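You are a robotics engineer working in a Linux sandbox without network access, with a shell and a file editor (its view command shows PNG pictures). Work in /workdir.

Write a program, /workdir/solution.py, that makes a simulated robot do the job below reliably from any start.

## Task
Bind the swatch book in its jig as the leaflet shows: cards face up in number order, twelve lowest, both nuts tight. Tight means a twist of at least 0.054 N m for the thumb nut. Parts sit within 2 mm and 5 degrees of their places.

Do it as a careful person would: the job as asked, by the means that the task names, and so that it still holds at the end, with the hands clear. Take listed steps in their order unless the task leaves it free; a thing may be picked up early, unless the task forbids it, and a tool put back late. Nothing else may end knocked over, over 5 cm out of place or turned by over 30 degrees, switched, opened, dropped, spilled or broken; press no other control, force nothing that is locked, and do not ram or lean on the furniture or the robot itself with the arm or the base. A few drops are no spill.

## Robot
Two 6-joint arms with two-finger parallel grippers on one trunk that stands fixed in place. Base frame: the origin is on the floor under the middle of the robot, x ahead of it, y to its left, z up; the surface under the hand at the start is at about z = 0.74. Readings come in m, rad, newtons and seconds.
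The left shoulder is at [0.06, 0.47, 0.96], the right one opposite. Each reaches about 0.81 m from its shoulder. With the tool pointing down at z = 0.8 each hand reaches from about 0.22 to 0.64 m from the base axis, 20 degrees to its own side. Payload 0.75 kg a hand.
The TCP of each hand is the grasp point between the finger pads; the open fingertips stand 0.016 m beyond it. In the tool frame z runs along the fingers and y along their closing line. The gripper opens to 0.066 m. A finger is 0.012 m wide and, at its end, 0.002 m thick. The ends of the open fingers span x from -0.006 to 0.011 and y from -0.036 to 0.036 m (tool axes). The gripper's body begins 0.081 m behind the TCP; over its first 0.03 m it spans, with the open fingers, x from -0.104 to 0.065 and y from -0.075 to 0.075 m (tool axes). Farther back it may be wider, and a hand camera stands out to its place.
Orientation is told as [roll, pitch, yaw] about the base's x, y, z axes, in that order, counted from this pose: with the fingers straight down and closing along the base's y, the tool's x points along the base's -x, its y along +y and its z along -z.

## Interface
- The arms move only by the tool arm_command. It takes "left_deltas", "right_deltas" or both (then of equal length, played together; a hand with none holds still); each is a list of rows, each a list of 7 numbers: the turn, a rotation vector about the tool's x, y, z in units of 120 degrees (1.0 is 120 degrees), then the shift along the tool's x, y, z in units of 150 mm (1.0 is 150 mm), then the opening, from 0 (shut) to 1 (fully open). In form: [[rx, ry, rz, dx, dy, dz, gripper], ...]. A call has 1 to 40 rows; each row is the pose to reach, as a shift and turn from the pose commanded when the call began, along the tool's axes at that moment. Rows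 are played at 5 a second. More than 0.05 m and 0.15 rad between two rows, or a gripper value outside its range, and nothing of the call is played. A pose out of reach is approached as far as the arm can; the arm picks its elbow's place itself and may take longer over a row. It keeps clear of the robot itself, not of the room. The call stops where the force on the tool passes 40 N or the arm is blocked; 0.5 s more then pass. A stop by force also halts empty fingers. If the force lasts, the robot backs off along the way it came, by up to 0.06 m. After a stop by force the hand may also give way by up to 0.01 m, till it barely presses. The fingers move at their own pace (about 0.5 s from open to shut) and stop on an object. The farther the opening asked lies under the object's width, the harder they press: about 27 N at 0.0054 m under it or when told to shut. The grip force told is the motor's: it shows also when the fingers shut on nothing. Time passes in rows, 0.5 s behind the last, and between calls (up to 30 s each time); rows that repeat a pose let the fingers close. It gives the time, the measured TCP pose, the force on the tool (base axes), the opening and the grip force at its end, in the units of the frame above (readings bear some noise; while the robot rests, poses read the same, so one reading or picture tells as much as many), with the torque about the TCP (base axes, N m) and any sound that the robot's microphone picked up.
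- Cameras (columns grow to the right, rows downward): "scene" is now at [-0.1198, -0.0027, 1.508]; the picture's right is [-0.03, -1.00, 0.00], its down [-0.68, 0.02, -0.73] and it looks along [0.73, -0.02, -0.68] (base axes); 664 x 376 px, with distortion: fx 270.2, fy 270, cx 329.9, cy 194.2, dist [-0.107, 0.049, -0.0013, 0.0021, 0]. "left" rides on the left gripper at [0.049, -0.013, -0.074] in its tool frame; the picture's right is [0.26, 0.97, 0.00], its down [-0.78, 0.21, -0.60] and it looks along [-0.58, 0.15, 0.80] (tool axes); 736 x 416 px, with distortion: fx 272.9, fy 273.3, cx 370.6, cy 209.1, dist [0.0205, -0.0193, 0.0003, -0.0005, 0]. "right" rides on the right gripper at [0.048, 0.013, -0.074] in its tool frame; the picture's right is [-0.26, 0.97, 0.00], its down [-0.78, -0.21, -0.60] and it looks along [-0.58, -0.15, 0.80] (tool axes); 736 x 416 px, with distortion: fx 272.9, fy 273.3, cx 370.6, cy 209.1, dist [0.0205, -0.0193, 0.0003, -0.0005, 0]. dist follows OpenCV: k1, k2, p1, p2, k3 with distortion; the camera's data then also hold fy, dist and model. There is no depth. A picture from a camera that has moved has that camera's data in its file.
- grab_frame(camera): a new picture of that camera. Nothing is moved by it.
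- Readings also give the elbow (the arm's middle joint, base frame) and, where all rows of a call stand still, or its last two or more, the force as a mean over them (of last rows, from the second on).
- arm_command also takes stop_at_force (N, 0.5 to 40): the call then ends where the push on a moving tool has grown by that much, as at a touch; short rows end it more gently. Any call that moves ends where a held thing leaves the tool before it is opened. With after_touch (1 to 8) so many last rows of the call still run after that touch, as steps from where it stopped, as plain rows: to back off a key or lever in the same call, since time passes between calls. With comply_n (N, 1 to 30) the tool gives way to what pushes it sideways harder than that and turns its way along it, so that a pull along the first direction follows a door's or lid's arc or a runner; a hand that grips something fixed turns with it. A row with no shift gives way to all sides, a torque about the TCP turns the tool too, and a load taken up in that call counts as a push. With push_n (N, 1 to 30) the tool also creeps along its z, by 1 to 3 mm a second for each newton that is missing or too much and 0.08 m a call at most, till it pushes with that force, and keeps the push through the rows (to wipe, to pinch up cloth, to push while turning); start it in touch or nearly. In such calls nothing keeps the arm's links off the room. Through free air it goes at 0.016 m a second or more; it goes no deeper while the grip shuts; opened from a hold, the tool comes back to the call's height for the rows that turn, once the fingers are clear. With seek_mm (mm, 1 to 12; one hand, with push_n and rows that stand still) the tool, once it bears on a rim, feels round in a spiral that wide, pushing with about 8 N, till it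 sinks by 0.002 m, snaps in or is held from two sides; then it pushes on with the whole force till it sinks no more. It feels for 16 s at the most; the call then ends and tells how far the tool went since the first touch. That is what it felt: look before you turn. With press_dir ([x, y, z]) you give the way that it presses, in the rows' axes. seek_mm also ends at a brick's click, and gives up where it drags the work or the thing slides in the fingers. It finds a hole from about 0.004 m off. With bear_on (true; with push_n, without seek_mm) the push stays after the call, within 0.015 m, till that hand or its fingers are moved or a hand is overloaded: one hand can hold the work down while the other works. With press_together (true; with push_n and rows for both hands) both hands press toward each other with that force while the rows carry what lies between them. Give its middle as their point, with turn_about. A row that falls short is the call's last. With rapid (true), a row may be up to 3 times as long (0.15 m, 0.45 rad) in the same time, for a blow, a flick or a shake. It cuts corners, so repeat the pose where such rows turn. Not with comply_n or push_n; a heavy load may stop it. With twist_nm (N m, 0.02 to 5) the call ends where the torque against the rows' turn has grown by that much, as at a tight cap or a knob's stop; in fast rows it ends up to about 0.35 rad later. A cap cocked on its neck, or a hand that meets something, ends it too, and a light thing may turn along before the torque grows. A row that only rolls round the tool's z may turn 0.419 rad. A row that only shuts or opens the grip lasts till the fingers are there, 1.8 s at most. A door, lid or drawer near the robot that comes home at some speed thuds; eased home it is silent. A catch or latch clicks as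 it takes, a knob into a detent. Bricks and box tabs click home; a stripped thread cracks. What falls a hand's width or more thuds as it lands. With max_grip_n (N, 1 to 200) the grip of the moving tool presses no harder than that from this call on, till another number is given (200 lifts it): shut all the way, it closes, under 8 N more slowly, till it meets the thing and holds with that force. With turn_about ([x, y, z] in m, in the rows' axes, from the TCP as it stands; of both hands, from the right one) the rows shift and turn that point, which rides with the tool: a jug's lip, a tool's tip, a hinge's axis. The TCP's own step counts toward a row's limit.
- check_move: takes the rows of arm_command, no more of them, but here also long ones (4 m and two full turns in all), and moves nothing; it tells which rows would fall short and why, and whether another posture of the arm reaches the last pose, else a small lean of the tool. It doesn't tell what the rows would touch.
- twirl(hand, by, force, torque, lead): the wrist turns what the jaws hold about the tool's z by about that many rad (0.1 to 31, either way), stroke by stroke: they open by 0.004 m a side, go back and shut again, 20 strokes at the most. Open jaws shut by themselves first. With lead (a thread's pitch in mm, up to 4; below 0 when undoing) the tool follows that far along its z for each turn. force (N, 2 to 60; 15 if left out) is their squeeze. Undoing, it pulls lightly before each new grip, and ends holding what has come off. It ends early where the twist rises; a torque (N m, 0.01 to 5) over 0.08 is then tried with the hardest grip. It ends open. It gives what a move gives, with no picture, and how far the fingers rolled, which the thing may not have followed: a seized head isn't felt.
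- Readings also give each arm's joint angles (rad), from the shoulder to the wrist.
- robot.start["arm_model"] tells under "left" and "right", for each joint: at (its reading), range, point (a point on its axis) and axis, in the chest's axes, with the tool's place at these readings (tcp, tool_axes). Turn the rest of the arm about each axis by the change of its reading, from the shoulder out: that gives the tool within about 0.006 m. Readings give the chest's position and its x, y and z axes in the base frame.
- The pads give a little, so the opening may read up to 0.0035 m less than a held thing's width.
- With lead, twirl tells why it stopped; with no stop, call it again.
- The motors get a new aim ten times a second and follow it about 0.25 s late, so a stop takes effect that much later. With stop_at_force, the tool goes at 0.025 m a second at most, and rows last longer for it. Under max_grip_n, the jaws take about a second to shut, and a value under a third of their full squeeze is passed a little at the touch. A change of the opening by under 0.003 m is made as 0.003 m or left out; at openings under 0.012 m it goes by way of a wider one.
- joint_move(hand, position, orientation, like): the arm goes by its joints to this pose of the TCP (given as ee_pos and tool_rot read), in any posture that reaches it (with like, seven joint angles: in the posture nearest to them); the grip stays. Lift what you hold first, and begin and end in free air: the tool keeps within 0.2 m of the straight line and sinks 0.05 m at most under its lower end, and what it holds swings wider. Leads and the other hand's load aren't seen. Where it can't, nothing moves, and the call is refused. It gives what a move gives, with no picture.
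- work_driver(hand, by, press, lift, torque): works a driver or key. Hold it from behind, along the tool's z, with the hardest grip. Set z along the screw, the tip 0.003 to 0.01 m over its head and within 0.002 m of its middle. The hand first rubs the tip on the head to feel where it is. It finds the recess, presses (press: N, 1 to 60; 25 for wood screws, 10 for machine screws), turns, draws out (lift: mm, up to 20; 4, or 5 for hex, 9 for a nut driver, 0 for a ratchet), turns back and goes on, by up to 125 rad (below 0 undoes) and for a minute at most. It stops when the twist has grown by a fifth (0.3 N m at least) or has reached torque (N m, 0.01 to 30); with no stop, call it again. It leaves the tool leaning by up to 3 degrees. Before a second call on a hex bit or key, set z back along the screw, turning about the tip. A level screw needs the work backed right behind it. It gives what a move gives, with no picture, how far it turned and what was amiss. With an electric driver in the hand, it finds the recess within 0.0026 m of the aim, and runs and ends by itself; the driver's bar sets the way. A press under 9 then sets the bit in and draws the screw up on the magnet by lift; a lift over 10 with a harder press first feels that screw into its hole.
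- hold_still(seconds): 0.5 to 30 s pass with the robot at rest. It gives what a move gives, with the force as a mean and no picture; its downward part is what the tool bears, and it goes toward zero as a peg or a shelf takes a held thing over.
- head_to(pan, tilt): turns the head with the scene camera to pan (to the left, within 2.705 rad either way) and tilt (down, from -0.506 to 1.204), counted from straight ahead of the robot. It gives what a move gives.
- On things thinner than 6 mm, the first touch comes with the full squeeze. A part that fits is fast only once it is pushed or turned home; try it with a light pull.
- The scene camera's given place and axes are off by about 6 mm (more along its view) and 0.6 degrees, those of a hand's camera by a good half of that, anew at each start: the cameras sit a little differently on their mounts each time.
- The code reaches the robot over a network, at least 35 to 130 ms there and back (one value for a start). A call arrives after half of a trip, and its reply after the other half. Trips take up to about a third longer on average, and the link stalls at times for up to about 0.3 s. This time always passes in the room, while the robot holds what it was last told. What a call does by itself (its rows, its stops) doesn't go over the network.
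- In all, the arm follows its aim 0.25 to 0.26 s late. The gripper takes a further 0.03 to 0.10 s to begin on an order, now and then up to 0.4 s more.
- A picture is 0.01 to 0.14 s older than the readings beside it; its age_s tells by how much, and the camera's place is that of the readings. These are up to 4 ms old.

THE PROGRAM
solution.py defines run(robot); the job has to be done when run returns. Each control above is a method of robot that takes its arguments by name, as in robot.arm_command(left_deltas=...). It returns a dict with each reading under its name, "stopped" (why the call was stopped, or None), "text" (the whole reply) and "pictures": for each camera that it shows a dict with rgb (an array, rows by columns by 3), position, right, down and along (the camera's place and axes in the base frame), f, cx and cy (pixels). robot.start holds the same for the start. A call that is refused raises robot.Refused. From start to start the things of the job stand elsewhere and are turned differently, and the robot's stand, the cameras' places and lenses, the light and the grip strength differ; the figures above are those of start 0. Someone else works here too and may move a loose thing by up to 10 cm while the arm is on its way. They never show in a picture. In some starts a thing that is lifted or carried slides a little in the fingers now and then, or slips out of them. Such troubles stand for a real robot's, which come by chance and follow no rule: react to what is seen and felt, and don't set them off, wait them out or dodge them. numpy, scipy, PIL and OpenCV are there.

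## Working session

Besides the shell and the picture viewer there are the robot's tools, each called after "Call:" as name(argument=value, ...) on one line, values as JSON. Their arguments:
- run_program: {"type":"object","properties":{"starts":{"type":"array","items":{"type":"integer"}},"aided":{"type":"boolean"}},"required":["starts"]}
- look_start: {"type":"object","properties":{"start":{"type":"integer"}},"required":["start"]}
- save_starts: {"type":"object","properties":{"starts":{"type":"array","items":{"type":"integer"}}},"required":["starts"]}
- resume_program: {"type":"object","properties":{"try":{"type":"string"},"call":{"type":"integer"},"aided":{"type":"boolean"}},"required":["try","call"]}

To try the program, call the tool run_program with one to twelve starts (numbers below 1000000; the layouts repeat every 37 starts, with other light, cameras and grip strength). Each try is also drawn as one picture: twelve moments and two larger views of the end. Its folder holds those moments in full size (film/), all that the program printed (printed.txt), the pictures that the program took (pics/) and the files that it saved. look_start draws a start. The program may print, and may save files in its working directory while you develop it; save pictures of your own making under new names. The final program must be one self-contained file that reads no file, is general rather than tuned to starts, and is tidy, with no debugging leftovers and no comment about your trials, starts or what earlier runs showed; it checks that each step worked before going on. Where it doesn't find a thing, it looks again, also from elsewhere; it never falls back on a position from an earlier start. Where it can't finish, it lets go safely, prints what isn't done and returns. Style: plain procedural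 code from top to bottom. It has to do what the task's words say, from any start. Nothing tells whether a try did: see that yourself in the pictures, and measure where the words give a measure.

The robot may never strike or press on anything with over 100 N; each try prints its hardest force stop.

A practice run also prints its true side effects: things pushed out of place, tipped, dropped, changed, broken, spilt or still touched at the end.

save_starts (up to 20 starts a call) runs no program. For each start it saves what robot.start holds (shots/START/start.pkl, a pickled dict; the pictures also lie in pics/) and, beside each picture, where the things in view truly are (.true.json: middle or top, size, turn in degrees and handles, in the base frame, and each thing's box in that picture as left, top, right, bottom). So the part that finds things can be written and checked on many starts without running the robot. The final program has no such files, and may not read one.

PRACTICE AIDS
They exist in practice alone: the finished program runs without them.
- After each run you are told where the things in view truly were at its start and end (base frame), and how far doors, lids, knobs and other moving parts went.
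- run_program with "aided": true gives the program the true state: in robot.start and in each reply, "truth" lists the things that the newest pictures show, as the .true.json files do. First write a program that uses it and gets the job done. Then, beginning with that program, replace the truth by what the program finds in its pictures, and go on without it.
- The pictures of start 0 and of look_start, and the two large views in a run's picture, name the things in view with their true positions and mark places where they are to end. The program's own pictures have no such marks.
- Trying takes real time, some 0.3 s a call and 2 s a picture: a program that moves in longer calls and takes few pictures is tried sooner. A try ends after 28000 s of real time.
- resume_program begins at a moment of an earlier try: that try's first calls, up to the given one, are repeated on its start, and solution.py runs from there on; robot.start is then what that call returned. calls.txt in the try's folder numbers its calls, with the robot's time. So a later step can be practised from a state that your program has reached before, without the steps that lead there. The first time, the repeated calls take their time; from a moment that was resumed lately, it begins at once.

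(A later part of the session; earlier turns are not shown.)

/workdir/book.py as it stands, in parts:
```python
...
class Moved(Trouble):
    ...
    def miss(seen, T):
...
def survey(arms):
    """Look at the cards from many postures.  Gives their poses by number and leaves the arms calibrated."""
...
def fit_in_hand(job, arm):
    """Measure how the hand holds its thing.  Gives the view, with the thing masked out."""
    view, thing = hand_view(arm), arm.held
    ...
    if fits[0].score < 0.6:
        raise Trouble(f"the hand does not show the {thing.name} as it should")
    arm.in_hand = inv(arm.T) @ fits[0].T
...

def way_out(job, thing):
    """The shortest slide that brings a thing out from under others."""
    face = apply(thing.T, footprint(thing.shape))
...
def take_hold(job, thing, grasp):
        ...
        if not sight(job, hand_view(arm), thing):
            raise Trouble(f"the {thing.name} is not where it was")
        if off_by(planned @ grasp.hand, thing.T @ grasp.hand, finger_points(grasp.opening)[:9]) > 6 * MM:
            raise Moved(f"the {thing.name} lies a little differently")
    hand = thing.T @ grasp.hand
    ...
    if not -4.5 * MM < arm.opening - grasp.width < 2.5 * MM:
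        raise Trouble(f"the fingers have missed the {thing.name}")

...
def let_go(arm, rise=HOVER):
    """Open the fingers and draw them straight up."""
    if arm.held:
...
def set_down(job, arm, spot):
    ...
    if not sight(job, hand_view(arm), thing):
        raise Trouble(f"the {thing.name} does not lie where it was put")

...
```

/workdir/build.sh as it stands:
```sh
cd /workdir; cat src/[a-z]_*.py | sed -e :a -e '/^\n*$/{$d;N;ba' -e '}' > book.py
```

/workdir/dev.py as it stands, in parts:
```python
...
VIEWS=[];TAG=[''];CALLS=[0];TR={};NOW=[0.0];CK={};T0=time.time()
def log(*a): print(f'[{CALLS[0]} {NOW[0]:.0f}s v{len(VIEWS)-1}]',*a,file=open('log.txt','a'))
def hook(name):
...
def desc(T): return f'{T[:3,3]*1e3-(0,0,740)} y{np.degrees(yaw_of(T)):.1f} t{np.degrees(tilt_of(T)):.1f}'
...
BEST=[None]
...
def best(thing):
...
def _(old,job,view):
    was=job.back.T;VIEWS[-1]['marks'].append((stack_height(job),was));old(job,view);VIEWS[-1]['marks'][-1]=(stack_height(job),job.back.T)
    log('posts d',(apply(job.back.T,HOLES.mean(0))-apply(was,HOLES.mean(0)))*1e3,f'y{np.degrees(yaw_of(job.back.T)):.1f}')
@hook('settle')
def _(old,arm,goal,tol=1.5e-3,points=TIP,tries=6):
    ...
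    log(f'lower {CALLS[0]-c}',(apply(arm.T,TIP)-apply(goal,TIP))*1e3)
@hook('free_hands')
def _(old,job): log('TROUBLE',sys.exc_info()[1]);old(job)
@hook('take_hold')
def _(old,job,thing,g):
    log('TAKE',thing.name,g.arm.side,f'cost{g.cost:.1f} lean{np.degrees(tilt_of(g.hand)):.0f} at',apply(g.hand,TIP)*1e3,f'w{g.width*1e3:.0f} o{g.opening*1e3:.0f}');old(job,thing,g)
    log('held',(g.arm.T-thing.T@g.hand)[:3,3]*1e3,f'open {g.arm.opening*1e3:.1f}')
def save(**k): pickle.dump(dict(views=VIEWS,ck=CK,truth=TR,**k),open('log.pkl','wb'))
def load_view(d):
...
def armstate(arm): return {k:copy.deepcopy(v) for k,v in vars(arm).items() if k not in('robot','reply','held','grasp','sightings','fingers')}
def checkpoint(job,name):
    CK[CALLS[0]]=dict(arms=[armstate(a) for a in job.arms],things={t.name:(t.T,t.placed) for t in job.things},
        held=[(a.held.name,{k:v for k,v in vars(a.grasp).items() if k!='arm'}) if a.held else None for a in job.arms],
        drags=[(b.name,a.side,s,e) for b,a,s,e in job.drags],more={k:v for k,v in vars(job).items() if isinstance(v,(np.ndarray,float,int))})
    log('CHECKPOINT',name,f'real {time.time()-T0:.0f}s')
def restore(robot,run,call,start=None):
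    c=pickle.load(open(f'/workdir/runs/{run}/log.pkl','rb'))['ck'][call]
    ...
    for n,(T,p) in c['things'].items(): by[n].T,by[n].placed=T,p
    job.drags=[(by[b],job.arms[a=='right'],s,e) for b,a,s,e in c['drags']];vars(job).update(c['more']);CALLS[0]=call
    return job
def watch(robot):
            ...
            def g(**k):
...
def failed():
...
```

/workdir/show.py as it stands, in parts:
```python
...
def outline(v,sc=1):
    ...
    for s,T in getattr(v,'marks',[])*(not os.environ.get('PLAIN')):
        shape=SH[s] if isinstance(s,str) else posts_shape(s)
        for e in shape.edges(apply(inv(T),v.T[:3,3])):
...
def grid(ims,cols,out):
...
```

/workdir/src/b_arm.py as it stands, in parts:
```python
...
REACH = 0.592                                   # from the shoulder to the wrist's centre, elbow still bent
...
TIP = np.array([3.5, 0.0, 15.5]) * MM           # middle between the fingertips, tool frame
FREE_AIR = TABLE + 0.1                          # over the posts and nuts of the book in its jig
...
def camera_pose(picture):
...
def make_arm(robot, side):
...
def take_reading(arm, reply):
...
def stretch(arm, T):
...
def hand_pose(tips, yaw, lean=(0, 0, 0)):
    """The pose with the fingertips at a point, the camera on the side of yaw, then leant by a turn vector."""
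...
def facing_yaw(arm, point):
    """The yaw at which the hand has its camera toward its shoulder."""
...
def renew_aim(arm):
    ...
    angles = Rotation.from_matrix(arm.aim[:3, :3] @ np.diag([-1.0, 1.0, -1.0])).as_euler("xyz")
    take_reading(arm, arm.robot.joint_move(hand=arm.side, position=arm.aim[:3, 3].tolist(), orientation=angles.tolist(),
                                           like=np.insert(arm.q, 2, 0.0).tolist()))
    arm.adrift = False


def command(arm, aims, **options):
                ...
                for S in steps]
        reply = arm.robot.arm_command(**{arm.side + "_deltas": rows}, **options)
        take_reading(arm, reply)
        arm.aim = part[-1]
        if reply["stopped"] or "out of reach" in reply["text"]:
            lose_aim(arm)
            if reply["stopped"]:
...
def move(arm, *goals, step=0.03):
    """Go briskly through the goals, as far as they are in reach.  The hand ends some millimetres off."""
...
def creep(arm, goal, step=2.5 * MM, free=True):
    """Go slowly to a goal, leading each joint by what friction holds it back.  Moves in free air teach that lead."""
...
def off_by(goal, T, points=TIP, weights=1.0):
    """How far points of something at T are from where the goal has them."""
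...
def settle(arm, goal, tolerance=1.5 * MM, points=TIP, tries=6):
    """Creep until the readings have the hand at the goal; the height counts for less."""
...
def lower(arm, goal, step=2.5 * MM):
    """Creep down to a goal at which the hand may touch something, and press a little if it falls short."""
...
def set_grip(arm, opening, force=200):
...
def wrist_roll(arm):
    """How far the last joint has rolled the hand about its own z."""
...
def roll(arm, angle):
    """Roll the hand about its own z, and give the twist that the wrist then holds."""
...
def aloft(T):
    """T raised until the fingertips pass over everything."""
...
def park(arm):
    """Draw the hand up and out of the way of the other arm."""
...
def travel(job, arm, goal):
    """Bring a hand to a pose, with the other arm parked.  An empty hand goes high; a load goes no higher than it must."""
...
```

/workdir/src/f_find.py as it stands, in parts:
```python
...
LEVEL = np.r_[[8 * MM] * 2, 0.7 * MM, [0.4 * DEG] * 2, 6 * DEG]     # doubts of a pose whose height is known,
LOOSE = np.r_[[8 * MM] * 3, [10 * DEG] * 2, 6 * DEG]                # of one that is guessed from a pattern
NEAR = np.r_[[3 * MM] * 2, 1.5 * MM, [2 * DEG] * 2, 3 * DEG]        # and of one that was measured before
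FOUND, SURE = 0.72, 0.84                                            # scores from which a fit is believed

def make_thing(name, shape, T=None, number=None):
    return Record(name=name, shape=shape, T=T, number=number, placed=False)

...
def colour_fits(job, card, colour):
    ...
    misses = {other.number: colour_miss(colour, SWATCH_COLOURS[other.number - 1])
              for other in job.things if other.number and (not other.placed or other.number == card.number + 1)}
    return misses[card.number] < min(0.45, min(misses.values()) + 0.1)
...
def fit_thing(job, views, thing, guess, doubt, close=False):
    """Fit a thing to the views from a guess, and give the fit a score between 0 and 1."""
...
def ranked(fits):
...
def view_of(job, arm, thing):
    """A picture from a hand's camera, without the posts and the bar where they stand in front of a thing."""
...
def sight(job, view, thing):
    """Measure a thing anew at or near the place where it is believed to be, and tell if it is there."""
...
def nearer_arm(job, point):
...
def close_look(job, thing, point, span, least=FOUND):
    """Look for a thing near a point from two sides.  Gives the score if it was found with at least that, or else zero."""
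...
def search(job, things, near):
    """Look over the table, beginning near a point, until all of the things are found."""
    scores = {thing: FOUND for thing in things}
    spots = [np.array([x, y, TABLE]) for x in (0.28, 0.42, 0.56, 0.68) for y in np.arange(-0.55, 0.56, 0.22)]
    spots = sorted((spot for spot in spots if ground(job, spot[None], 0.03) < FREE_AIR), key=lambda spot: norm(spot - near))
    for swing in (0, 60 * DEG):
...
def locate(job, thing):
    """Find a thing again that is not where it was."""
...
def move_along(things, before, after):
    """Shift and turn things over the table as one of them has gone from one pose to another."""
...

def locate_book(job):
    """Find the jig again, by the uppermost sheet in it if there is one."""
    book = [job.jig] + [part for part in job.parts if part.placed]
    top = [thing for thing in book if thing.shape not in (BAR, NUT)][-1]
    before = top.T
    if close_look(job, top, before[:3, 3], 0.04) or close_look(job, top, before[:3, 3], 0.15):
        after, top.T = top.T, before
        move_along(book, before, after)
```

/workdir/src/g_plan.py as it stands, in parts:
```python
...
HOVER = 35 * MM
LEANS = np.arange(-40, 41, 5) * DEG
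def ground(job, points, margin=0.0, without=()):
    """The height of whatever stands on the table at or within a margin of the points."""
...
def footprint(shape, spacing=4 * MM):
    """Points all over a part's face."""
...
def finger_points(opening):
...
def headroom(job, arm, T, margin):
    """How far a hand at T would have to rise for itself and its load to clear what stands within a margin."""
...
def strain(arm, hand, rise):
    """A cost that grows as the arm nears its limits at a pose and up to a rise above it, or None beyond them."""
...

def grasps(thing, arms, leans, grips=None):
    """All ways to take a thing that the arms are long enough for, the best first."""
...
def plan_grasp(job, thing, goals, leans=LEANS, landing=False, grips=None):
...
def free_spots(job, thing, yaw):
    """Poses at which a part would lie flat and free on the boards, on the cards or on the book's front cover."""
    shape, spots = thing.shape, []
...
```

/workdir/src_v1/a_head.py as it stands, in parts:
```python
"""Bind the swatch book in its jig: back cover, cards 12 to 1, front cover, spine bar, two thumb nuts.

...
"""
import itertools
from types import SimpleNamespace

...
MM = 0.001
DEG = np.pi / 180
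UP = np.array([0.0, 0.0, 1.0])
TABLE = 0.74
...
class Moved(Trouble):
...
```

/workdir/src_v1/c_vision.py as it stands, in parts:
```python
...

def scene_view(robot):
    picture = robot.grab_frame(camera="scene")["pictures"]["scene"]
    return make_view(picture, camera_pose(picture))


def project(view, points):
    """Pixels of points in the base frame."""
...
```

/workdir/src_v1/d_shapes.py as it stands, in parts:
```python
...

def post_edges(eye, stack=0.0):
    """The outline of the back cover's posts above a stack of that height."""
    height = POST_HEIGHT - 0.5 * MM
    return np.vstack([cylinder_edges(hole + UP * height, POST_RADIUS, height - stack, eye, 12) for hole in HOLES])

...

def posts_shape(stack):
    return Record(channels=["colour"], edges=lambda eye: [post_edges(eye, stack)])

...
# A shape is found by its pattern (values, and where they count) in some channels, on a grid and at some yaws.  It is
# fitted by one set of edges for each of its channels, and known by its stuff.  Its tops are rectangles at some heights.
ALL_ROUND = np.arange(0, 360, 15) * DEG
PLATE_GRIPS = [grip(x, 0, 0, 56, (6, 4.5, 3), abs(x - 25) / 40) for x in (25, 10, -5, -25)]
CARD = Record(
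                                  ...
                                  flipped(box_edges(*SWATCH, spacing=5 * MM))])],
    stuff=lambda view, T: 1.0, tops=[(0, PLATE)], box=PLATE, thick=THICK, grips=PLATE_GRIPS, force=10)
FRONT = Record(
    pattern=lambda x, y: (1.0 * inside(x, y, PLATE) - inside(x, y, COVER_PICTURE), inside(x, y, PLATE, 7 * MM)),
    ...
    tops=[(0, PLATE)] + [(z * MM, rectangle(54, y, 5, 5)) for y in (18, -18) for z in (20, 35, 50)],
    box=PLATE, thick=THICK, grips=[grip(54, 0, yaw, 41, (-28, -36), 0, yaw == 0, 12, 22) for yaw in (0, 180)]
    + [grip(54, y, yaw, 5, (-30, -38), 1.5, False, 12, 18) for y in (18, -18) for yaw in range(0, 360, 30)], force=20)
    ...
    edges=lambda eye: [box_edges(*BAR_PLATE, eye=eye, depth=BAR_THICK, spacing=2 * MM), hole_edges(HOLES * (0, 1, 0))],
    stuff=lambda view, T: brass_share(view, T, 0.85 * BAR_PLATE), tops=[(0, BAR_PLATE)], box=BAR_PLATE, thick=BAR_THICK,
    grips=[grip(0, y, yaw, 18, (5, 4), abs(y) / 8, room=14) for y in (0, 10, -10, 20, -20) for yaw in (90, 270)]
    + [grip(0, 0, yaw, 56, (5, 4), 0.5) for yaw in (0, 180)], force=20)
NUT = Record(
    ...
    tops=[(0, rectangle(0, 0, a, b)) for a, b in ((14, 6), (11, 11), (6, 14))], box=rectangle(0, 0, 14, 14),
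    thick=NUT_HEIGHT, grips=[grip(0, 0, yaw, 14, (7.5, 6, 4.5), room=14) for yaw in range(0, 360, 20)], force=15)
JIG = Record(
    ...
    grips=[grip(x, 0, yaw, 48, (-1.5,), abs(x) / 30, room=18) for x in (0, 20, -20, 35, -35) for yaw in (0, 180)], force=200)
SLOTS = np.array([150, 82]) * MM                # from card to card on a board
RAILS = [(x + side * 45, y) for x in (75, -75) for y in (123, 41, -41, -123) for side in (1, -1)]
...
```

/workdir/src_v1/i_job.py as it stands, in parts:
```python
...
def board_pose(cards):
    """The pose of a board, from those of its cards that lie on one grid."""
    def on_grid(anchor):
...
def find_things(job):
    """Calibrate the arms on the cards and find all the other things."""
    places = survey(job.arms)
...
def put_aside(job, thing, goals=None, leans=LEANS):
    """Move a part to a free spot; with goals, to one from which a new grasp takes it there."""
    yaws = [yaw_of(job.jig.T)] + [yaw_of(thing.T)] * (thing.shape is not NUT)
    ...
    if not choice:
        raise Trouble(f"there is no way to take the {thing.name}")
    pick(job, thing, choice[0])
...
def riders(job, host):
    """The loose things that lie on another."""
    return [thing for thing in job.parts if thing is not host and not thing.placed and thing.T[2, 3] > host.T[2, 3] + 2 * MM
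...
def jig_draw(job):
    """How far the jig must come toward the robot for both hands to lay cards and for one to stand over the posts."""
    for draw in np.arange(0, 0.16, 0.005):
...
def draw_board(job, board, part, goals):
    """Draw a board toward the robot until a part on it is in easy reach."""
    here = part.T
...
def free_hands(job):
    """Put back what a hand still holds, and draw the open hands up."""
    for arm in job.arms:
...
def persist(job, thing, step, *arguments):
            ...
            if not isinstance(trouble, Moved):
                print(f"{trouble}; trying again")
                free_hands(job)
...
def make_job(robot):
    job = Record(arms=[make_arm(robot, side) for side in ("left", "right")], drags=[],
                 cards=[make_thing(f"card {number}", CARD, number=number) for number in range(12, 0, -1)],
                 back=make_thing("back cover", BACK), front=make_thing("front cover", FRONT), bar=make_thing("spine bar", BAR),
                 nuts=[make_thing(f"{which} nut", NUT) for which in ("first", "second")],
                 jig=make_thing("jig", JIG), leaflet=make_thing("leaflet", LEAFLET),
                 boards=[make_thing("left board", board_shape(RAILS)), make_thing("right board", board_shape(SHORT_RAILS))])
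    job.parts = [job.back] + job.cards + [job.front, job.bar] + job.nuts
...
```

```bash
cd /workdir && cat > src/h_hand.py <<'EOF'
# ---------------------------------------------------------------- handling

def fit_in_hand(job, arm):
    """Measure how the hand holds its thing.  Gives the view, with the thing masked out."""
    view, thing = hand_view(arm), arm.held
    fits = [fit_thing(job, [view], thing, arm.T @ arm.in_hand, NEAR * (1, 1, 0.3 if thing.shape is NUT else 1, 1, 1, 1), True)]
    if fits[0].score < SURE:
        slips = [pose(TIP, turn((0, angle * DEG, 0))) @ pose(-TIP) for angle in (-24, -12, 0, 12, 24)]
        slips += [pose(np.array(shift) * MM) for shift in ((6, 0, 0), (-6, 0, 0), (0, 0, 6), (0, 0, -6))]
        fits[0].score += 0.05
        fits = ranked(fits + [fit_thing(job, [view], thing, arm.T @ slip @ arm.in_hand, LOOSE, True) for slip in slips])
    if fits[0].score < 0.62:
        raise Trouble(f"the hand does not show the {thing.name} as it should")
    arm.in_hand = inv(arm.T) @ fits[0].T
    mask_out(view, apply(fits[0].T, corners_of(thing.shape)), 3)
    return view


def way_out(job, thing):
    """The shortest slide that brings a thing out from under others."""
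    face = apply(thing.T, footprint(thing.shape))
    below = [other for other in job.things if other.shape not in (CARD, FRONT) or other.placed or other is thing]
    for length, angle in itertools.product(np.arange(0, 60, 5) * MM, ALL_ROUND):
        slide = length * np.array([np.cos(angle), np.sin(angle), 0])
        if np.all(ground(job, face + slide, 1 * MM + 2 * MM * (length > 0), below) < face[:, 2] + 3 * MM):
            return slide
    return np.zeros(3)


def reach_for(job, thing, grasp):
    """Look at a thing from above its grasp, and bring the fingers down to that."""
    arm, planned = grasp.arm, thing.T
    arm.grip = grasp.opening
    travel(job, arm, shifted(planned @ grasp.hand, z=HOVER))
    if thing not in job.boards and not (thing is job.jig and job.back.placed):
        if not sight(job, view_of(job, arm, thing), thing):
            raise Trouble(f"the {thing.name} is not where it was")
        if off_by(planned @ grasp.hand, thing.T @ grasp.hand, finger_points(grasp.opening)[:9]) > 6 * MM:
            raise Moved(f"the {thing.name} lies a little differently")
    hand = thing.T @ grasp.hand
    creep(arm, shifted(hand, z=HOVER - 12 * MM), 5 * MM)
    settle(arm, shifted(hand, z=max(grasp.depth, 6 * MM) + 5 * MM), (0.9 if thing.shape is NUT else 1.5) * MM)
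    lower(arm, hand)


def is_gripping(arm, width):
    return -4.5 * MM < arm.opening - width < 2.5 * MM


def take_hold(job, thing, grasp):
    reach_for(job, thing, grasp)
    set_grip(grasp.arm, 0, thing.shape.force)
    if not is_gripping(grasp.arm, grasp.width):
        raise Trouble(f"the fingers have missed the {thing.name}")


def lift(job, arm):
    """Raise the held thing straight up until it is clear of what is beside it."""
    creep(arm, shifted(arm.T, z=max(15 * MM, headroom(job, arm, arm.T, 3 * MM) + 6 * MM)), 5 * MM, free=False)


def pick(job, thing, grasp):
    arm = grasp.arm
    take_hold(job, thing, grasp)
    slide = way_out(job, thing)
    arm.held, arm.in_hand, arm.grasp = thing, inv(grasp.hand), grasp
    arm.in_hand[[0, 2], 3] = (inv(arm.T) @ thing.T)[[0, 2], 3]
    arm.origin, thing.T = shifted(thing.T, *slide), None
    if slide.any():
        creep(arm, shifted(arm.T, *slide[:2], 1 * MM), free=False)
    lift(job, arm)
    fit_in_hand(job, arm)


def let_go(arm, rise=HOVER):
    """Open the fingers and draw them straight up."""
    if arm.held:
        arm.held.T, arm.held = arm.T @ arm.in_hand, None
    set_grip(arm, max(arm.grip, arm.opening + 10 * MM))
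    move(arm, shifted(arm.T, z=rise), step=8 * MM)


def set_down(job, arm, spot):
    thing = arm.held
    travel(job, arm, shifted(spot @ inv(arm.in_hand), z=25 * MM))
    fit_in_hand(job, arm)
    hand = within_reach(arm, spot @ inv(arm.in_hand), spot[:3, 3])
    creep(arm, shifted(hand, z=16 * MM), 5 * MM)
    settle(arm, shifted(hand, z=8 * MM), 2 * MM)
    lower(arm, hand)
    let_go(arm)
    thing.T = level_pose(*thing.T[:2, 3], spot[2, 3], yaw_of(thing.T))
    if not sight(job, view_of(job, arm, thing), thing):
        raise Trouble(f"the {thing.name} does not lie where it was put")


def put_aside(job, thing, goals=None, leans=LEANS):
    """Move a part to a free spot; with goals, to one from which a new grasp takes it there."""
    yaws = [yaw_of(job.jig.T)] + [yaw_of(thing.T)] * (thing.shape is not NUT)
    handy = job.jig.T[:3, 3] if job.front.placed else nearer_arm(job, thing.T[:3, 3]).shoulder * (1, 0.6, 1) + (0.28, 0, 0)
    spots = [(cost + norm(spot[:2, 3] - handy[:2]) + 0.2 * k, spot) for k, yaw in enumerate(yaws)
             for cost, spot in free_spots(job, thing, yaw)]
    tried, choice, here = [], None, thing.T
    for _, spot in sorted(spots, key=lambda spot: spot[0]):
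        if any(off_by(spot, other, HOLES) < 0.035 for other in tried + [here]) or len(tried) > 15:
            continue
        tried.append(spot)
        ends = [spot @ level_pose(0, 0, 0, yaw) for yaw in thing.shape.turns]
        grasp = plan_grasp(job, thing, ends, landing=True)
        if grasp:
            thing.T = spot
            onward = goals is None or plan_grasp(job, thing, goals, leans)
            thing.T = here
            if onward or not choice:
                choice = grasp, ends[grasp.goal]
            if onward:
                break
    if not choice:
        raise Trouble(f"there is no way to take the {thing.name}")
    pick(job, thing, choice[0])
    set_down(job, choice[0].arm, choice[1])


def put_back(job, arm):
    """Lay the held thing where it came from or, if it lay badly there, on a free spot near by."""
    spot, grasp = arm.origin, arm.grasp
    if tilt_of(spot) > 4 * DEG or spot[2, 3] > ON_RAILS + 15 * MM:
        spots = sorted((free for _, free in free_spots(job, arm.held, yaw_of(spot))), key=lambda free: off_by(free, spot))
        spot = next((free for free in spots if strain(arm, free @ grasp.hand, HOVER) is not None), spot)
    lift(job, arm)
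    travel(job, arm, shifted(spot @ grasp.hand, z=25 * MM))
    lower(arm, shifted(spot @ grasp.hand, z=1 * MM))


def free_hands(job):
    """Put back what a hand still holds, and draw the open hands up."""
    for arm in job.arms:
        if arm.held:
            set_grip(arm, 0, arm.held.shape.force)
            if is_gripping(arm, arm.grasp.width):
                put_back(job, arm)
        if arm.grip == 0 or apply(arm.T, TIP)[2] < FREE_AIR - 10 * MM:
            let_go(arm)


def persist(job, thing, step, *arguments, attempts=10):
    """Try a step with a thing until it works.  After a mishap the hands are freed and the thing is looked for."""
    upset = False
    for attempts_left in reversed(range(attempts)):
        try:
            if upset:
                recover(job, thing)
            return step(job, *arguments)
        except Trouble as trouble:
            if not attempts_left:
                raise
            upset = not isinstance(trouble, Moved)
            if upset:
                print(f"{trouble}; trying again")


def recover(job, thing):
    free_hands(job)
    if thing is job.jig or thing in job.parts:
        locate_book(job)
    if thing in job.parts:
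        locate(job, thing)


EOF
cat > src/i_book.py <<'EOF'
# ---------------------------------------------------------------- stacking the book

def stack_height(job):
    return sum(thing.shape.thick for thing in job.things if thing.placed and thing.shape in (CARD, FRONT, BAR))


def free_posts(job):
    return HOLES[sum(nut.placed for nut in job.nuts):]


def seats(job, part):
    """The poses in which a part has its place in the book; for a nut, on the tip of a free post."""
    if part is job.back:
        return [job.jig.T @ pose(UP * (JIG_BED + THICK))]
    if part.shape is NUT:
        place = free_posts(job)[0] + UP * (POST_HEIGHT + NUT_HEIGHT)
    else:
        place = HOLES.mean(0) - part.shape.marks.mean(0) + UP * (stack_height(job) + part.shape.thick)
    return [job.back.T @ level_pose(*place, yaw) for yaw in part.shape.turns]


def is_seated(job, part, tolerance=2 * MM):
    corners = corners_of(part.shape)
    misses = [apply(part.T, corners) - apply(seat, corners) for seat in seats(job, part)]
    return any(np.abs(miss[:, 2]).max() < tolerance and np.abs(miss).max() < 9 * MM for miss in misses)


def is_entered(job, part):
    """Has the part gone into the jig's pocket, or onto the posts?"""
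    if part is job.back:
        return is_seated(job, part, 2.5 * MM)
    holes = apply(inv(job.back.T) @ part.T, part.shape.marks - UP * part.shape.thick)
    return norm(holes[:, None, :2] - free_posts(job)[:, :2], axis=2).min(1).max() < 3.5 * MM \
        and holes[:, 2].max() < POST_HEIGHT - 1.2 * MM


def sight_posts(job, view):
    """Measure where the free posts stand, and tell if they are there."""
    for nut in job.nuts:
        if nut.placed:
            mask_out(view, apply(nut.T, corners_of(NUT)), 3)
    posts, before = free_posts(job), job.back.T
    doubt = np.r_[[4 * MM] * 2, 0.25 * MM * len(posts) ** 2, [0.2 * DEG] * 2, 1.5 * DEG]
    fits = [fit_edges([view], posts_shape(posts, stack_height(job)), shifted(before, x * MM, y * MM), doubt, True)
            for x, y in ((0, 0), (4, 0), (-4, 0), (0, 4), (0, -4))]
    fit = max(fits, key=lambda fit: fit.support * min(1.0, fit.seen / 0.6) - off_by(fit.T, before, posts) / 0.1)
    if fit.support < 0.65 or fit.seen < 0.55:
        return False
    move_along(book_of(job), before, fit.T)
    job.back.T = level_pose(*fit.T[:3, 3], yaw_of(fit.T))
    return True


def take_aim(job, arm, hand):
    """Look at the held part and at what it goes into, from beside and above the hand's pose at the entry."""
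    part, hand = arm.held, shifted(hand, z=22 * MM)
    target = apply(job.jig.T, (JIG_STRIPE[0], 0, 0)) if part is job.back else \
        apply(job.back.T, free_posts(job).mean(0) + UP * POST_HEIGHT)
    local = apply(inv(hand), target)
    aside = np.sign((arm.shoulder - target) @ hand[:3, 1]) * (arm.grasp.width / 2 + 30 * MM + 8 * MM * (part is job.back))
    for side in (1, 1.3, -1):
        step = hand[:3, :2] @ (local[0] - 30 * MM, local[1] + side * aside)
        travel(job, arm, shifted(hand, *step - hand[:3, 2] * step[2] / hand[2, 2]))
        view = fit_in_hand(job, arm)
        if sight(job, view, job.jig) if part is job.back else sight_posts(job, view):
            return
    raise Trouble("the jig is not where it was")


def line_up(arm, hand, points, tolerance):
    """Come down to just over a pose, with some points of the held part exactly over their places."""
    move(arm, shifted(hand, z=22 * MM), step=0.015)
    creep(arm, shifted(hand, z=13 * MM))
    creep(arm, shifted(hand, z=7 * MM))
    settle(arm, shifted(hand, z=3 * MM), tolerance, points, 10)


def insert(job, arm, which):
    """Lower the held part into the jig's pocket or onto the posts."""
    part = arm.held
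    marks, entry = part.shape.marks, JIG_WALLS - JIG_BED if part is job.back else POST_HEIGHT - stack_height(job)
    for _ in range(4):
        take_aim(job, arm, shifted(seats(job, part)[which], z=entry) @ inv(arm.in_hand))
        seat = seats(job, part)[which]
        mouth = shifted(seat, z=entry)
        hand = within_reach(arm, mouth @ inv(arm.in_hand), apply(mouth, marks.mean(0) - UP * part.shape.thick))
        line_up(arm, hand, apply(arm.in_hand, marks), 1.2 * MM if part is job.back else 0.7 * MM)
        lower(arm, shifted(hand, z=-4.5 * MM), 1.2 * MM)
        fit_in_hand(job, arm)
        if apply(arm.T @ arm.in_hand, marks)[:, 2].max() < mouth[2, 3] - 2 * MM:
            break
        creep(arm, shifted(hand, z=15 * MM), 5 * MM, free=False)
    else:
        raise Trouble(f"the {part.name} does not go into its place")
    room = apply(hand, finger_points(arm.opening))[:, 2].min() - (seat[2, 3] - part.shape.thick + 1 * MM)
    lower(arm, shifted(hand, z=-min(entry, room)), 4 * MM)
    let_go(arm, max(HOVER, 10 * MM - arm.grasp.depth))
    part.T = seat
    if not sight(job, view_of(job, arm, part), part) or not is_entered(job, part):
        raise Trouble(f"the {part.name} does not lie in its place")


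def press_home(job, part):
    """Press a part down with the shut fingers if it has stuck on the posts."""
    touches = [grip(0 if part is job.bar else 30, 0, yaw, 0, (-1,), room=0) for yaw in (0, 180, 90, 270)]
    for _ in range(2):
        touch = None if is_seated(job, part) else plan_grasp(job, part, [part.T], grips=touches)
        if touch:
            reach_for(job, part, touch)
            arm, seat = touch.arm, min(seats(job, part), key=lambda seat: off_by(seat, part.T, HOLES))
            lower(arm, shifted(arm.T, z=(seat @ touch.hand)[2, 3] - 2.5 * MM - arm.T[2, 3]))
            let_go(arm)
            part.T = seat
            if not sight(job, view_of(job, arm, part), part):
                raise Trouble(f"the {part.name} does not lie in its place")
    if not is_seated(job, part, 4 * MM):
        raise Trouble(f"the {part.name} does not go down the posts")


# ---------------------------------------------------------------- the nuts

PITCH = 0.8 * MM
STROKE = 160 * DEG                              # of the wrist, to either side
TIGHT = 0.065                                   # N m beyond the wrist's own friction


def upright_hand(arm, point, rolled):
    """The hand pointing straight down, with its axis meeting a point between its fingertips and its wrist rolled so far."""
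    hand = hand_pose(point, facing_yaw(arm, point) - rolled)
    return pose(np.r_[point[:2], hand[2, 3]], hand[:3, :3])


def start_nut(job, arm):
    """Set the held nut on its post and turn it under a light push, until it sinks as its thread takes."""
    nut = arm.held

    def on_tip():
        middle = seats(job, nut)[0][:3, 3] - UP * NUT_HEIGHT / 2
        hand, held = upright_hand(arm, middle, -140 * DEG), apply(arm.in_hand, -UP * NUT_HEIGHT / 2)
        return shifted(hand, *middle - apply(hand, held)), held

    for _ in range(3):
        take_aim(job, arm, on_tip()[0])
        hand, held = on_tip()
        if norm(held[:2]) > 2.5 * MM or tilt_of(arm.in_hand) > 6 * DEG:
            raise Trouble(f"the {nut.name} sits askew in the fingers")
        line_up(arm, hand, held, 0.6 * MM)
        lower(arm, shifted(hand, z=-3 * MM), 1.2 * MM)
        roll(arm, 280 * DEG)
        if arm.T[2, 3] < hand[2, 3] - 1.5 * MM:
            let_go(arm)
            return
        creep(arm, shifted(arm.T, z=15 * MM), 5 * MM, free=False)
    raise Trouble(f"the {nut.name} does not take on its post")


def grip_nut(job, arm, nut, level):
    """Roll the open hand back above a nut on its post, and grip that with the fingertips at a level."""
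    roll(arm, -STROKE - wrist_roll(arm))
    fit = fit_thing(job, [hand_view(arm)], nut, nut.T, LEVEL, True)
    if fit.score > FOUND and norm(fit.T[:2, 3] - nut.T[:2, 3]) < 6 * MM:
        nut.T = level_pose(*fit.T[:2, 3], nut.T[2, 3], 0)
    hand = upright_hand(arm, np.r_[nut.T[:2, 3], level], -STROKE)
    creep(arm, shifted(hand, z=14 * MM), 4 * MM)
    creep(arm, shifted(hand, z=5 * MM))
    settle(arm, hand, 0.7 * MM, TIP * UP, 8)
    set_grip(arm, 0)
    if not is_gripping(arm, 2 * NUT_RADIUS):
        raise Trouble(f"the fingers have missed the {nut.name}")


def turn_nut(arm, nut, angle, twists):
    """Turn a gripped nut by up to an angle and add the twists felt to the list.  Tells if it has become tight."""
    first = len(twists)
    while angle > 0.05:
        idle = np.median(twists[:max(first, len(twists) - 4)])
        step = min(angle, 0.2 if max(twists[-2:]) > idle + 0.05 else 0.8)
        twists.append(roll(arm, step))
        angle, nut.T = angle - step, shifted(nut.T, z=-PITCH * step / (2 * np.pi))
        if len(twists) >= first + 4 and np.mean(twists[-4:]) > idle + TIGHT:
            return True
    return False


def tighten(job, nut):
    """Run a nut down its post, stroke by stroke, until two grips in a row have felt it tight."""
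    place = nut.T[:3, 3].copy()
    seated = job.back.T[2, 3] + stack_height(job) + NUT_HEIGHT
    arm = min(job.arms, key=lambda arm: stretch(arm, upright_hand(arm, place, 0)))
    arm.grip, nut.T = 2 * NUT_RADIUS + 12 * MM, level_pose(*place, 0)
    travel(job, arm, upright_hand(arm, place + UP * 22 * MM, -STROKE))
    twists, tight = [roll(arm, 0.4) for _ in range(8)], 0
    for _ in range(20):
        grip_nut(job, arm, nut, seated - 6 * MM)
        to_go = (nut.T[2, 3] - seated) / PITCH * 2 * np.pi
        tight = (tight + 1) * turn_nut(arm, nut, np.clip(to_go, 2.0, 2 * STROKE), twists)
        nut.T[2, 3] = max(nut.T[2, 3], seated)
        let_go(arm, 22 * MM)
        if tight == 2:
            break
    else:
        raise Trouble(f"the {nut.name} does not become tight")
    if not close_look(job, nut, nut.T[:3, 3], 0.015) or not is_entered(job, nut) or nut.T[2, 3] > seated + 2 * MM:
        raise Trouble(f"the {nut.name} is not down on the bar")


EOF
git mv 2>/dev/null; rm src/i_job.py; cat > src/j_job.py <<'EOF'
# ---------------------------------------------------------------- bringing things within reach

def riders(job, host):
    """The loose things that lie on another."""
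    return [thing for thing in job.parts if thing is not host and not thing.placed
            and apply(inv(host.T), thing.T[:3, 3])[2] > 2 * MM
            and inside(*apply(inv(host.T), thing.T[:3, 3])[:2], host.shape.box, 0.0 if host in job.boards else 8 * MM)]


def board_under(job, thing):
    return next((board for board in job.boards if thing in riders(job, board)), None)


def shove(arm, way):
    """Move over the table against a load, leading the hand on by what that holds it back.  Gives the way made."""
    start, goal = arm.T, shifted(arm.T, *way)
    creep(arm, goal, 6 * MM, free=False)
    creep(arm, shifted(goal, *np.clip((goal - arm.T)[:2, 3], -0.02, 0.02)), 4 * MM, free=False)
    move(arm, arm.T)
    return (arm.T - start)[:2, 3]


def drag(job, thing, way):
    """Grip the jig or a board and slide it over the table."""
    grasp = plan_grasp(job, thing, [shifted(thing.T, *way)])
    if not grasp:
        raise Trouble(f"there is no way to take the {thing.name}")
    take_hold(job, thing, grasp)
    job.homes.setdefault(thing, thing.T)
    made = shove(grasp.arm, way)
    for other in riders(job, thing) + [thing]:
        other.T = shifted(other.T, *made)
    let_go(grasp.arm)


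def jig_draw(job):
    """How far the jig must come toward the robot for both hands to lay cards and for one to stand over the posts."""
    for draw in np.arange(0, 0.16, 0.005):
        back = shifted(job.jig.T, x=-draw) @ pose(UP * (JIG_BED + THICK))
        laying = [back @ hand_pose((20 * MM, 0, 0.06), 0, (0, np.sign(arm.shoulder[1]) * 25 * DEG, 0)) for arm in job.arms]
        turning = [back @ hand_pose(hole + UP * 0.07, 0) for hole in HOLES]
        if all(stretch(arm, hand) < REACH - 0.015 for arm, hand in zip(job.arms, laying)) \
                and all(min(stretch(arm, hand) for arm in job.arms) < REACH - 0.012 for hand in turning):
            break
    return draw


def draw_jig(job):
    """Clear the way and draw the jig within reach of both hands."""
    draw = jig_draw(job)
    if draw > 8 * MM:
        lane = JIG_PLATE + np.array([-1, 1, -1, 1]) * 15 * MM + (0, 0, 0, draw)
        for thing in [job.bar, job.back] + job.nuts:
            if inside(*apply(inv(job.jig.T) @ thing.T, footprint(thing.shape)).T[:2], lane).any() and not board_under(job, thing):
                persist(job, thing, put_aside, thing, attempts=6)
        drag(job, job.jig, (-draw, 0))
        locate(job, job.jig)
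        if jig_draw(job) > 15 * MM:
            raise Moved("the jig has not come far enough")


def draw_board(job, board, part):
    """Draw a board toward the robot until a part on it is in easy reach."""
    here = part.T
    for draw in np.arange(0.02, 0.081, 0.01):
        part.T = shifted(here, x=-draw)
        easy = any(option.cost < 2.5 and stretch(option.arm, part.T @ option.hand) < REACH - 0.012
                   for option in grasps(part, job.arms, LEANS))
        part.T = here
        if easy:
            break
    drag(job, board, (-draw, 0))
    expected = part.T
    locate(job, part)
    move_along([other for other in riders(job, board) + [board] if other is not part], expected, part.T)


def push_back(job, thing):
    """Return the jig or a board to the place from which it was drawn."""
    for _ in range(3):
        way = (job.homes[thing] - thing.T)[:2, 3]
        if norm(way) < 20 * MM or way[0] < 10 * MM:
            return
        if thing is job.jig:
            locate_book(job)
            push = plan_grasp(job, thing, [shifted(thing.T, x=way[0])], grips=JIG_PUSHES)
            if not push:
                raise Trouble("there is no way to push the jig back")
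            reach_for(job, thing, push)
            made = shove(push.arm, (way[0] + 4 * MM, 0))
            for other in book_of(job):
                other.T = shifted(other.T, *made - (4 * MM, 0))
            move(push.arm, shifted(push.arm.T, x=-10 * MM), aloft(shifted(push.arm.T, x=-10 * MM)), step=10 * MM)
            locate_book(job)
        else:
            drag(job, thing, way)


# ---------------------------------------------------------------- the job

def make_job(robot):
    job = Record(arms=[make_arm(robot, side) for side in ("left", "right")], homes={},
                 cards=[make_thing(f"card {number}", CARD, number) for number in range(12, 0, -1)],
                 back=make_thing("back cover", BACK), front=make_thing("front cover", FRONT), bar=make_thing("spine bar", BAR),
                 nuts=[make_thing(f"{which} nut", NUT) for which in ("first", "second")],
                 jig=make_thing("jig", JIG), leaflet=make_thing("leaflet", LEAFLET),
                 boards=[make_thing("left board", board_shape(RAILS)), make_thing("right board", board_shape(SHORT_RAILS))])
    job.parts = [job.back] + job.cards + [job.front, job.bar] + job.nuts
    job.things = job.parts + job.boards + [job.jig, job.leaflet]
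    return job


def board_pose(cards):
    """The pose of a board, from those of its cards that lie on one grid."""
    def on_grid(anchor):
        places = [inv(anchor) @ T for T in cards]
        return np.array([T[:2, 3] for T in places if abs(yaw_of(T)) < 3 * DEG
                         and np.abs(wrap(T[:2, 3] / SLOTS * 2 * np.pi) * SLOTS / (2 * np.pi)).max() < 7 * MM])

    anchor = max(cards, key=lambda T: len(on_grid(T)))
    middle = (on_grid(anchor).min(0) + on_grid(anchor).max(0)) / 2
    return level_pose(*apply(anchor, (*middle, 0))[:2], BOARD_TOP, np.median([yaw_of(T) for T in cards]))


def find_things(job):
    """Calibrate the arms on the cards and find all the other things."""
    places = survey(job.arms)
    for card in job.cards:
        card.T = places.get(card.number)
    ys = np.sort([T[1, 3] for T in places.values()])
    gap = np.diff(ys).argmax()
    for board, side in zip(job.boards, (1, -1)):
        board.T = board_pose([T for T in places.values() if side * (T[1, 3] - ys[gap:gap + 2].mean()) > 0])
    search(job, [job.jig], (job.boards[0].T[:3, 3] + job.boards[1].T[:3, 3]) / 2)
    job.leaflet.T = level_pose(job.jig.T[0, 3] + 0.19, job.jig.T[1, 3], TABLE, np.pi / 2)
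    search(job, [thing for thing in job.things if thing.T is None], job.boards[1].T[:3, 3])


def fetch(job, part):
    """Pick a part up so that the hand can put it into the book.  Gives the grasp."""
    for rider in riders(job, part):
        persist(job, rider, put_aside, rider, attempts=6)
    goals, leans = seats(job, part), [0.0] if part.shape is NUT else LEANS
    grasp, board = plan_grasp(job, part, goals, leans), board_under(job, part)
    far = stretch(nearer_arm(job, part.T[:3, 3]), part.T @ hand_pose((0, 0, 0), 0)) > REACH - 0.03
    if part.shape.box is PLATE and part is not job.back and board and far and (not grasp or grasp.cost > 5) and board not in job.homes:
        draw_board(job, board, part)
        raise Moved(f"the {part.name} has been drawn nearer")
    if not grasp:
        put_aside(job, part, goals, leans)
        raise Moved(f"the {part.name} has been laid ready")
    pick(job, part, grasp)
    return grasp


def fit_part(job, part):
    if not is_entered(job, part):
        grasp = fetch(job, part)
        if part.shape is NUT:
            start_nut(job, grasp.arm)
        else:
            insert(job, grasp.arm, grasp.goal)
    if part.shape is NUT:
        tighten(job, part)
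    elif part is not job.back:
        press_home(job, part)
    part.placed = True


def withdraw(job):
    free_hands(job)
    for arm in job.arms:
        park(arm)


def run(robot):
    job = make_job(robot)
    try:
        persist(job, None, find_things, attempts=2)
        persist(job, job.jig, draw_jig, attempts=4)
        for part in job.parts:
            persist(job, part, fit_part, part)
        for thing in job.homes:
            persist(job, thing, push_back, thing, attempts=3)
        persist(job, None, withdraw, attempts=3)
        print("The swatch book is bound.")
    except Trouble as trouble:
        print(f"Stopped: {trouble}.  Not done:", ", ".join(part.name for part in job.parts if not part.placed) or "tidying up")
        with contextlib.suppress(Trouble):
            persist(job, None, withdraw, attempts=3)
EOF
python - <<'EOF'
import re
def sub(f,a,b,n=1):
    s=open(f).read();assert a in s,(f,a);open(f,'w').write(s.replace(a,b) if n==0 else s.replace(a,b,n))
sub('src/a_head.py','import itertools\n','import contextlib\nimport itertools\n')
sub('src/c_vision.py','''def scene_view(robot):
    picture = robot.grab_frame(camera="scene")["pictures"]["scene"]
    return make_view(picture, camera_pose(picture))


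''','')
f='src/d_shapes.py'
sub(f,'def post_edges(eye, stack=0.0):','def post_edges(eye, posts=HOLES, stack=0.0):')
sub(f,'cylinder_edges(hole + UP * height, POST_RADIUS, height - stack, eye, 12) for hole in HOLES','cylinder_edges(post + UP * height, POST_RADIUS, height - stack, eye, 12) for post in posts')
sub(f,'def posts_shape(stack):','def posts_shape(posts, stack):')
sub(f,'post_edges(eye, stack)]','post_edges(eye, posts, stack)]')
sub(f,'Its tops are rectangles at some heights.\n','Its tops are rectangles at some heights.\n# A part is lined up by its marks, and is the same after any of its turns.\n')
sub(f,'box=PLATE, thick=THICK, grips=PLATE_GRIPS, force=10)\nFRONT','box=PLATE, thick=THICK, marks=HOLES, turns=[0.0],\n    grips=PLATE_GRIPS, force=10)\nFRONT')
sub(f,'    thick=THICK, grips=PLATE_GRIPS, force=10)\nBACK','    thick=THICK, marks=HOLES, turns=[0.0], grips=PLATE_GRIPS, force=10)\nBACK')
sub(f,'    box=PLATE, thick=THICK, grips=[grip(54, 0, yaw, 41','    box=PLATE, thick=THICK, marks=np.array([(x, y, 0) for x in PLATE[:2] for y in PLATE[2:]]), turns=[0.0],\n    grips=[grip(54, 0, yaw, 41')
sub(f,'box=BAR_PLATE, thick=BAR_THICK,\n','box=BAR_PLATE, thick=BAR_THICK,\n    marks=HOLES * (0, 1, 0), turns=[0.0, np.pi],\n')
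sub(f,'    thick=NUT_HEIGHT, grips=[','    thick=NUT_HEIGHT, marks=np.zeros((1, 3)), turns=ALL_ROUND[::3],\n    grips=[')
sub(f,'SLOTS = np','JIG_PUSHES = [grip(0, 72, 90, 60, (10,), room=0)]   # both fingers in front of the jig\nSLOTS = np')
f='src/f_find.py'
sub(f,'def make_thing(name, shape, T=None, number=None):\n    return Record(name=name, shape=shape, T=T,','def make_thing(name, shape, number=None):\n    return Record(name=name, shape=shape, T=None,')
sub(f,'(not other.placed or other.number == card.number + 1)','(not other.placed or other.number - card.number in (0, 1))')
sub(f,'''def locate_book(job):
    """Find the jig again, by the uppermost sheet in it if there is one."""
    book = [job.jig] + [part for part in job.parts if part.placed]
    top = [thing for thing in book if thing.shape not in (BAR, NUT)][-1]
''','''def book_of(job):
    return [job.jig] + [part for part in job.parts if part.placed]


def locate_book(job):
    """Find the jig again, by the uppermost sheet in it if there is one."""
    top = [thing for thing in book_of(job) if thing.shape not in (BAR, NUT)][-1]
''')
sub(f,'move_along(book, before, after)','move_along(book_of(job), before, after)')
sub(f,'''    """Look over the table, beginning near a point, until all of the things are found."""
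''','''    """Look over the table, beginning near a point, until all of the things are found."""
    if not things:
        return
''')
f='src/g_plan.py'
sub(f,'def grasps(thing,','''def within_reach(arm, hand, pivot):
    """A hand pose, pitched a little about its closing line through a pivot if the arm is too short for it."""
    for angle in np.array([0, 3, -3, 6, -6, 9, -9]) * DEG:
        pitched = pose(pivot, turn(hand[:3, 1] * angle)) @ pose(-pivot) @ hand
        if strain(arm, pitched, 15 * MM) is not None:
            return pitched
    raise Trouble(f"the {arm.held.name} has shifted too far in the fingers")


def grasps(thing,''')
f='src/b_arm.py'
sub(f,'''    take_reading(arm, arm.robot.joint_move(hand=arm.side, position=arm.aim[:3, 3].tolist(), orientation=angles.tolist(),
                                           like=np.insert(arm.q, 2, 0.0).tolist()))
    arm.adrift = False
''','''    with contextlib.suppress(arm.robot.Refused):
        take_reading(arm, arm.robot.joint_move(hand=arm.side, position=arm.aim[:3, 3].tolist(), orientation=angles.tolist(),
                                               like=np.insert(arm.q, 2, 0.0).tolist()))
        arm.adrift = False
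''')
sub(f,'''        reply = arm.robot.arm_command(**{arm.side + "_deltas": rows}, **options)
''','''        try:
            reply = arm.robot.arm_command(**{arm.side + "_deltas": rows}, **options)
        except arm.robot.Refused as refusal:
            raise Trouble(f"the {arm.side} arm refuses a move: {refusal}") from None
''')
# dev
f='dev.py'
sub(f,'''    was=job.back.T;VIEWS[-1]['marks'].append((stack_height(job),was));old(job,view);VIEWS[-1]['marks'][-1]=(stack_height(job),job.back.T)
    log('posts d',(apply(job.back.T,HOLES.mean(0))-apply(was,HOLES.mean(0)))*1e3,f'y{np.degrees(yaw_of(job.back.T)):.1f}')
''','''    was=job.back.T;EF.clear();r=old(job,view);VIEWS[-1]['marks'].append((stack_height(job),job.back.T));P=free_posts(job).mean(0)
    log('posts',r,'d',(apply(job.back.T,P)-apply(was,P))*1e3,f'y{np.degrees(yaw_of(job.back.T)):.1f} z{job.back.T[2,3]*1e3-740:.1f}',' '.join(f'{f.support:.2f}/{f.seen:.1f}' for f in EF));return r
EF=[]
@hook('fit_edges')
def _(old,*a,**k):
    f=old(*a,**k);EF.append(f);del EF[:-5];return f
@hook('turn_nut')
def _(old,arm,nut,angle,tw):
    n=len(tw);z=arm.T[2,3]
    try: r=old(arm,nut,angle,tw);return r
    finally: log(f'turn {angle:.1f} idle {np.median(tw[:n]):.3f}',np.array(tw[n:]),f'nut {desc(nut.T)} tips {z*1e3-755.5:.1f}->{arm.T[2,3]*1e3-755.5:.1f} xy',(arm.T-nut.T)[:2,3]*1e3,f'open {arm.opening*1e3:.1f} F{arm.reply[arm.side+"_gripper_force"]}')
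@hook('grip_nut')
def _(old,job,arm,nut,level):
    BEST[0]=None;was=nut.T;old(job,arm,nut,level);log('gripnut',best(nut),'d',(nut.T-was)[:3,3]*1e3)
@hook('roll')
def _(old,arm,a):
    z=arm.T[2,3];r=old(arm,a)
    if arm.held: log(f'roll {a:.1f} twist {r:.2f} dz {(arm.T[2,3]-z)*1e3:.1f} nut',desc(arm.T@arm.in_hand))
    return r
@hook('shove')
def _(old,arm,way):
    r=old(arm,way);log('shove',np.array(way)*1e3,r*1e3);return r
@hook('lose_aim')
def _(old,arm):
    log('ADRIFT',arm.side,inspect.stack()[4].function,inspect.stack()[5].function,desc(arm.T),str(arm.reply.get('stopped') or arm.reply.get('text'))[:100].replace('\\n',' '));old(arm)
''')
sub(f,'''@hook('free_hands')
def _(old,job): log('TROUBLE',sys.exc_info()[1]);old(job)
@hook('take_hold')
def _(old,job,thing,g):''','''def said(*a):
    print(*a);log('TROUBLE',*a)
book.print=said
@hook('recover')
def _(old,job,thing):
    checkpoint(job,'upset',thing);old(job,thing)
@hook('reach_for')
def _(old,job,thing,g):''')
sub(f,"    log('held',(g.arm.T-thing.T@g.hand)[:3,3]*1e3,f'open {g.arm.opening*1e3:.1f}')\n","")
sub(f,'def checkpoint(job,name):','def checkpoint(job,name,upset=None):')
sub(f,"drags=[(b.name,a.side,s,e) for b,a,s,e in job.drags],more","homes={t.name:T for t,T in job.homes.items()},upset=upset and upset.name,more")
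sub(f,"job.drags=[(by[b],job.arms[a=='right'],s,e) for b,a,s,e in c['drags']];","job.homes={by[n]:T for n,T in c.get('homes',{}).items()};job.upset=by.get(c.get('upset'));")
sub(f,"    log('CHECKPOINT',name,f'real {time.time()-T0:.0f}s')","    log('CHECKPOINT',name,f'real {time.time()-T0:.0f}s')\n    if name=='upset' or name in('found','spine bar'): save()")
sub(f,"def save(**k): pickle.dump(dict(views=VIEWS,ck=CK,truth=TR,**k),open('log.pkl','wb'))","def save(**k): pickle.dump(dict(views=VIEWS,ck=CK,truth=TR,**k),open('log.pkl','wb'))")
sub('show.py','posts_shape(s)','posts_shape(HOLES,s)')
EOF
cat > main_dev.py <<'EOF'
import sys,os
sys.path.insert(0,'/workdir')
from dev import *
RESUME=None
def run(robot):
    watch(robot);job=restore(robot,*RESUME) if RESUME else make_job(robot)
    try:
        if not RESUME:
            persist(job,None,find_things,attempts=2);checkpoint(job,'found')
        elif job.upset: recover(job,job.upset)
        if not job.back.placed:
            persist(job,job.jig,draw_jig,attempts=4);checkpoint(job,'drawn')
        for part in job.parts:
            if not part.placed:
                persist(job,part,fit_part,part);checkpoint(job,part.name)
        for thing in job.homes:
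            persist(job,thing,push_back,thing,attempts=3);checkpoint(job,'back '+thing.name)
        persist(job,None,withdraw,attempts=3);log('DONE');print('DONE')
    except Exception:
        failed()
        try: withdraw(job)
        except Trouble: pass
    finally:
        save()
EOF
sh build.sh && python -c "import dev" && python -m pyflakes book.py 2>&1 | head
```

```text
python3.13: No module named pyflakes
```

```bash
cd /workdir && cat > ed.py <<'EOF'
def sub(f,a,b,n=1):
    f=f if '.' in f else next(__import__('glob').iglob(f'/workdir/src/{f}_*.py'))
    s=open(f).read();assert a in s,(f,a[:70]);open(f,'w').write(s.replace(a,b) if n==0 else s.replace(a,b,n))
EOF
python - <<'EOF'
from ed import sub
s=open('src/j_job.py').read()
a=s.index('def riders');b=s.index('def shove')
sub('j',s[a:b],'''def rests_on(thing, host):
    x, y, z = apply(inv(host.T) @ thing.T, footprint(thing.shape) - UP * thing.shape.thick).T
    return thing is not host and np.any(inside(x, y, host.shape.box, 1 * MM) & (np.abs(z) < 2 * MM))


def board_under(job, thing):
    return next((board for board in job.boards if thing.T[2, 3] > BOARD_TOP + 2 * MM
                 and inside(*apply(inv(board.T), thing.T[:3, 3])[:2], board.shape.box)), None)


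def with_load(job, carrier):
    """The jig or a board, and the parts on it."""
    if carrier is job.jig:
        return book_of(job)
    return [carrier] + [part for part in job.parts if not part.placed and board_under(job, part) is carrier]


''')
sub('j','for other in riders(job, thing) + [thing]:','for other in with_load(job, thing):')
sub('j','''    drag(job, board, (-draw, 0))
    expected = part.T
    locate(job, part)
    move_along([other for other in riders(job, board) + [board] if other is not part], expected, part.T)
''','''    drag(job, board, (-draw, 0))
    expected, others = part.T, [other for other in with_load(job, board) if other is not part]
    locate(job, part)
    move_along(others, expected, part.T)
''')
sub('j','''    for rider in riders(job, part):
        persist(job, rider, put_aside, rider, attempts=6)
''','''    for other in job.parts:
        if not other.placed and rests_on(other, part):
            persist(job, other, put_aside, other, attempts=6)
''')
EOF
sh build.sh && cp main_dev.py solution.py && python -c "import dev"; nproc; free -g | head -2
```

```text
2
               total        used        free      shared  buff/cache   available
Mem:               3           0           3           0           0           3
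```

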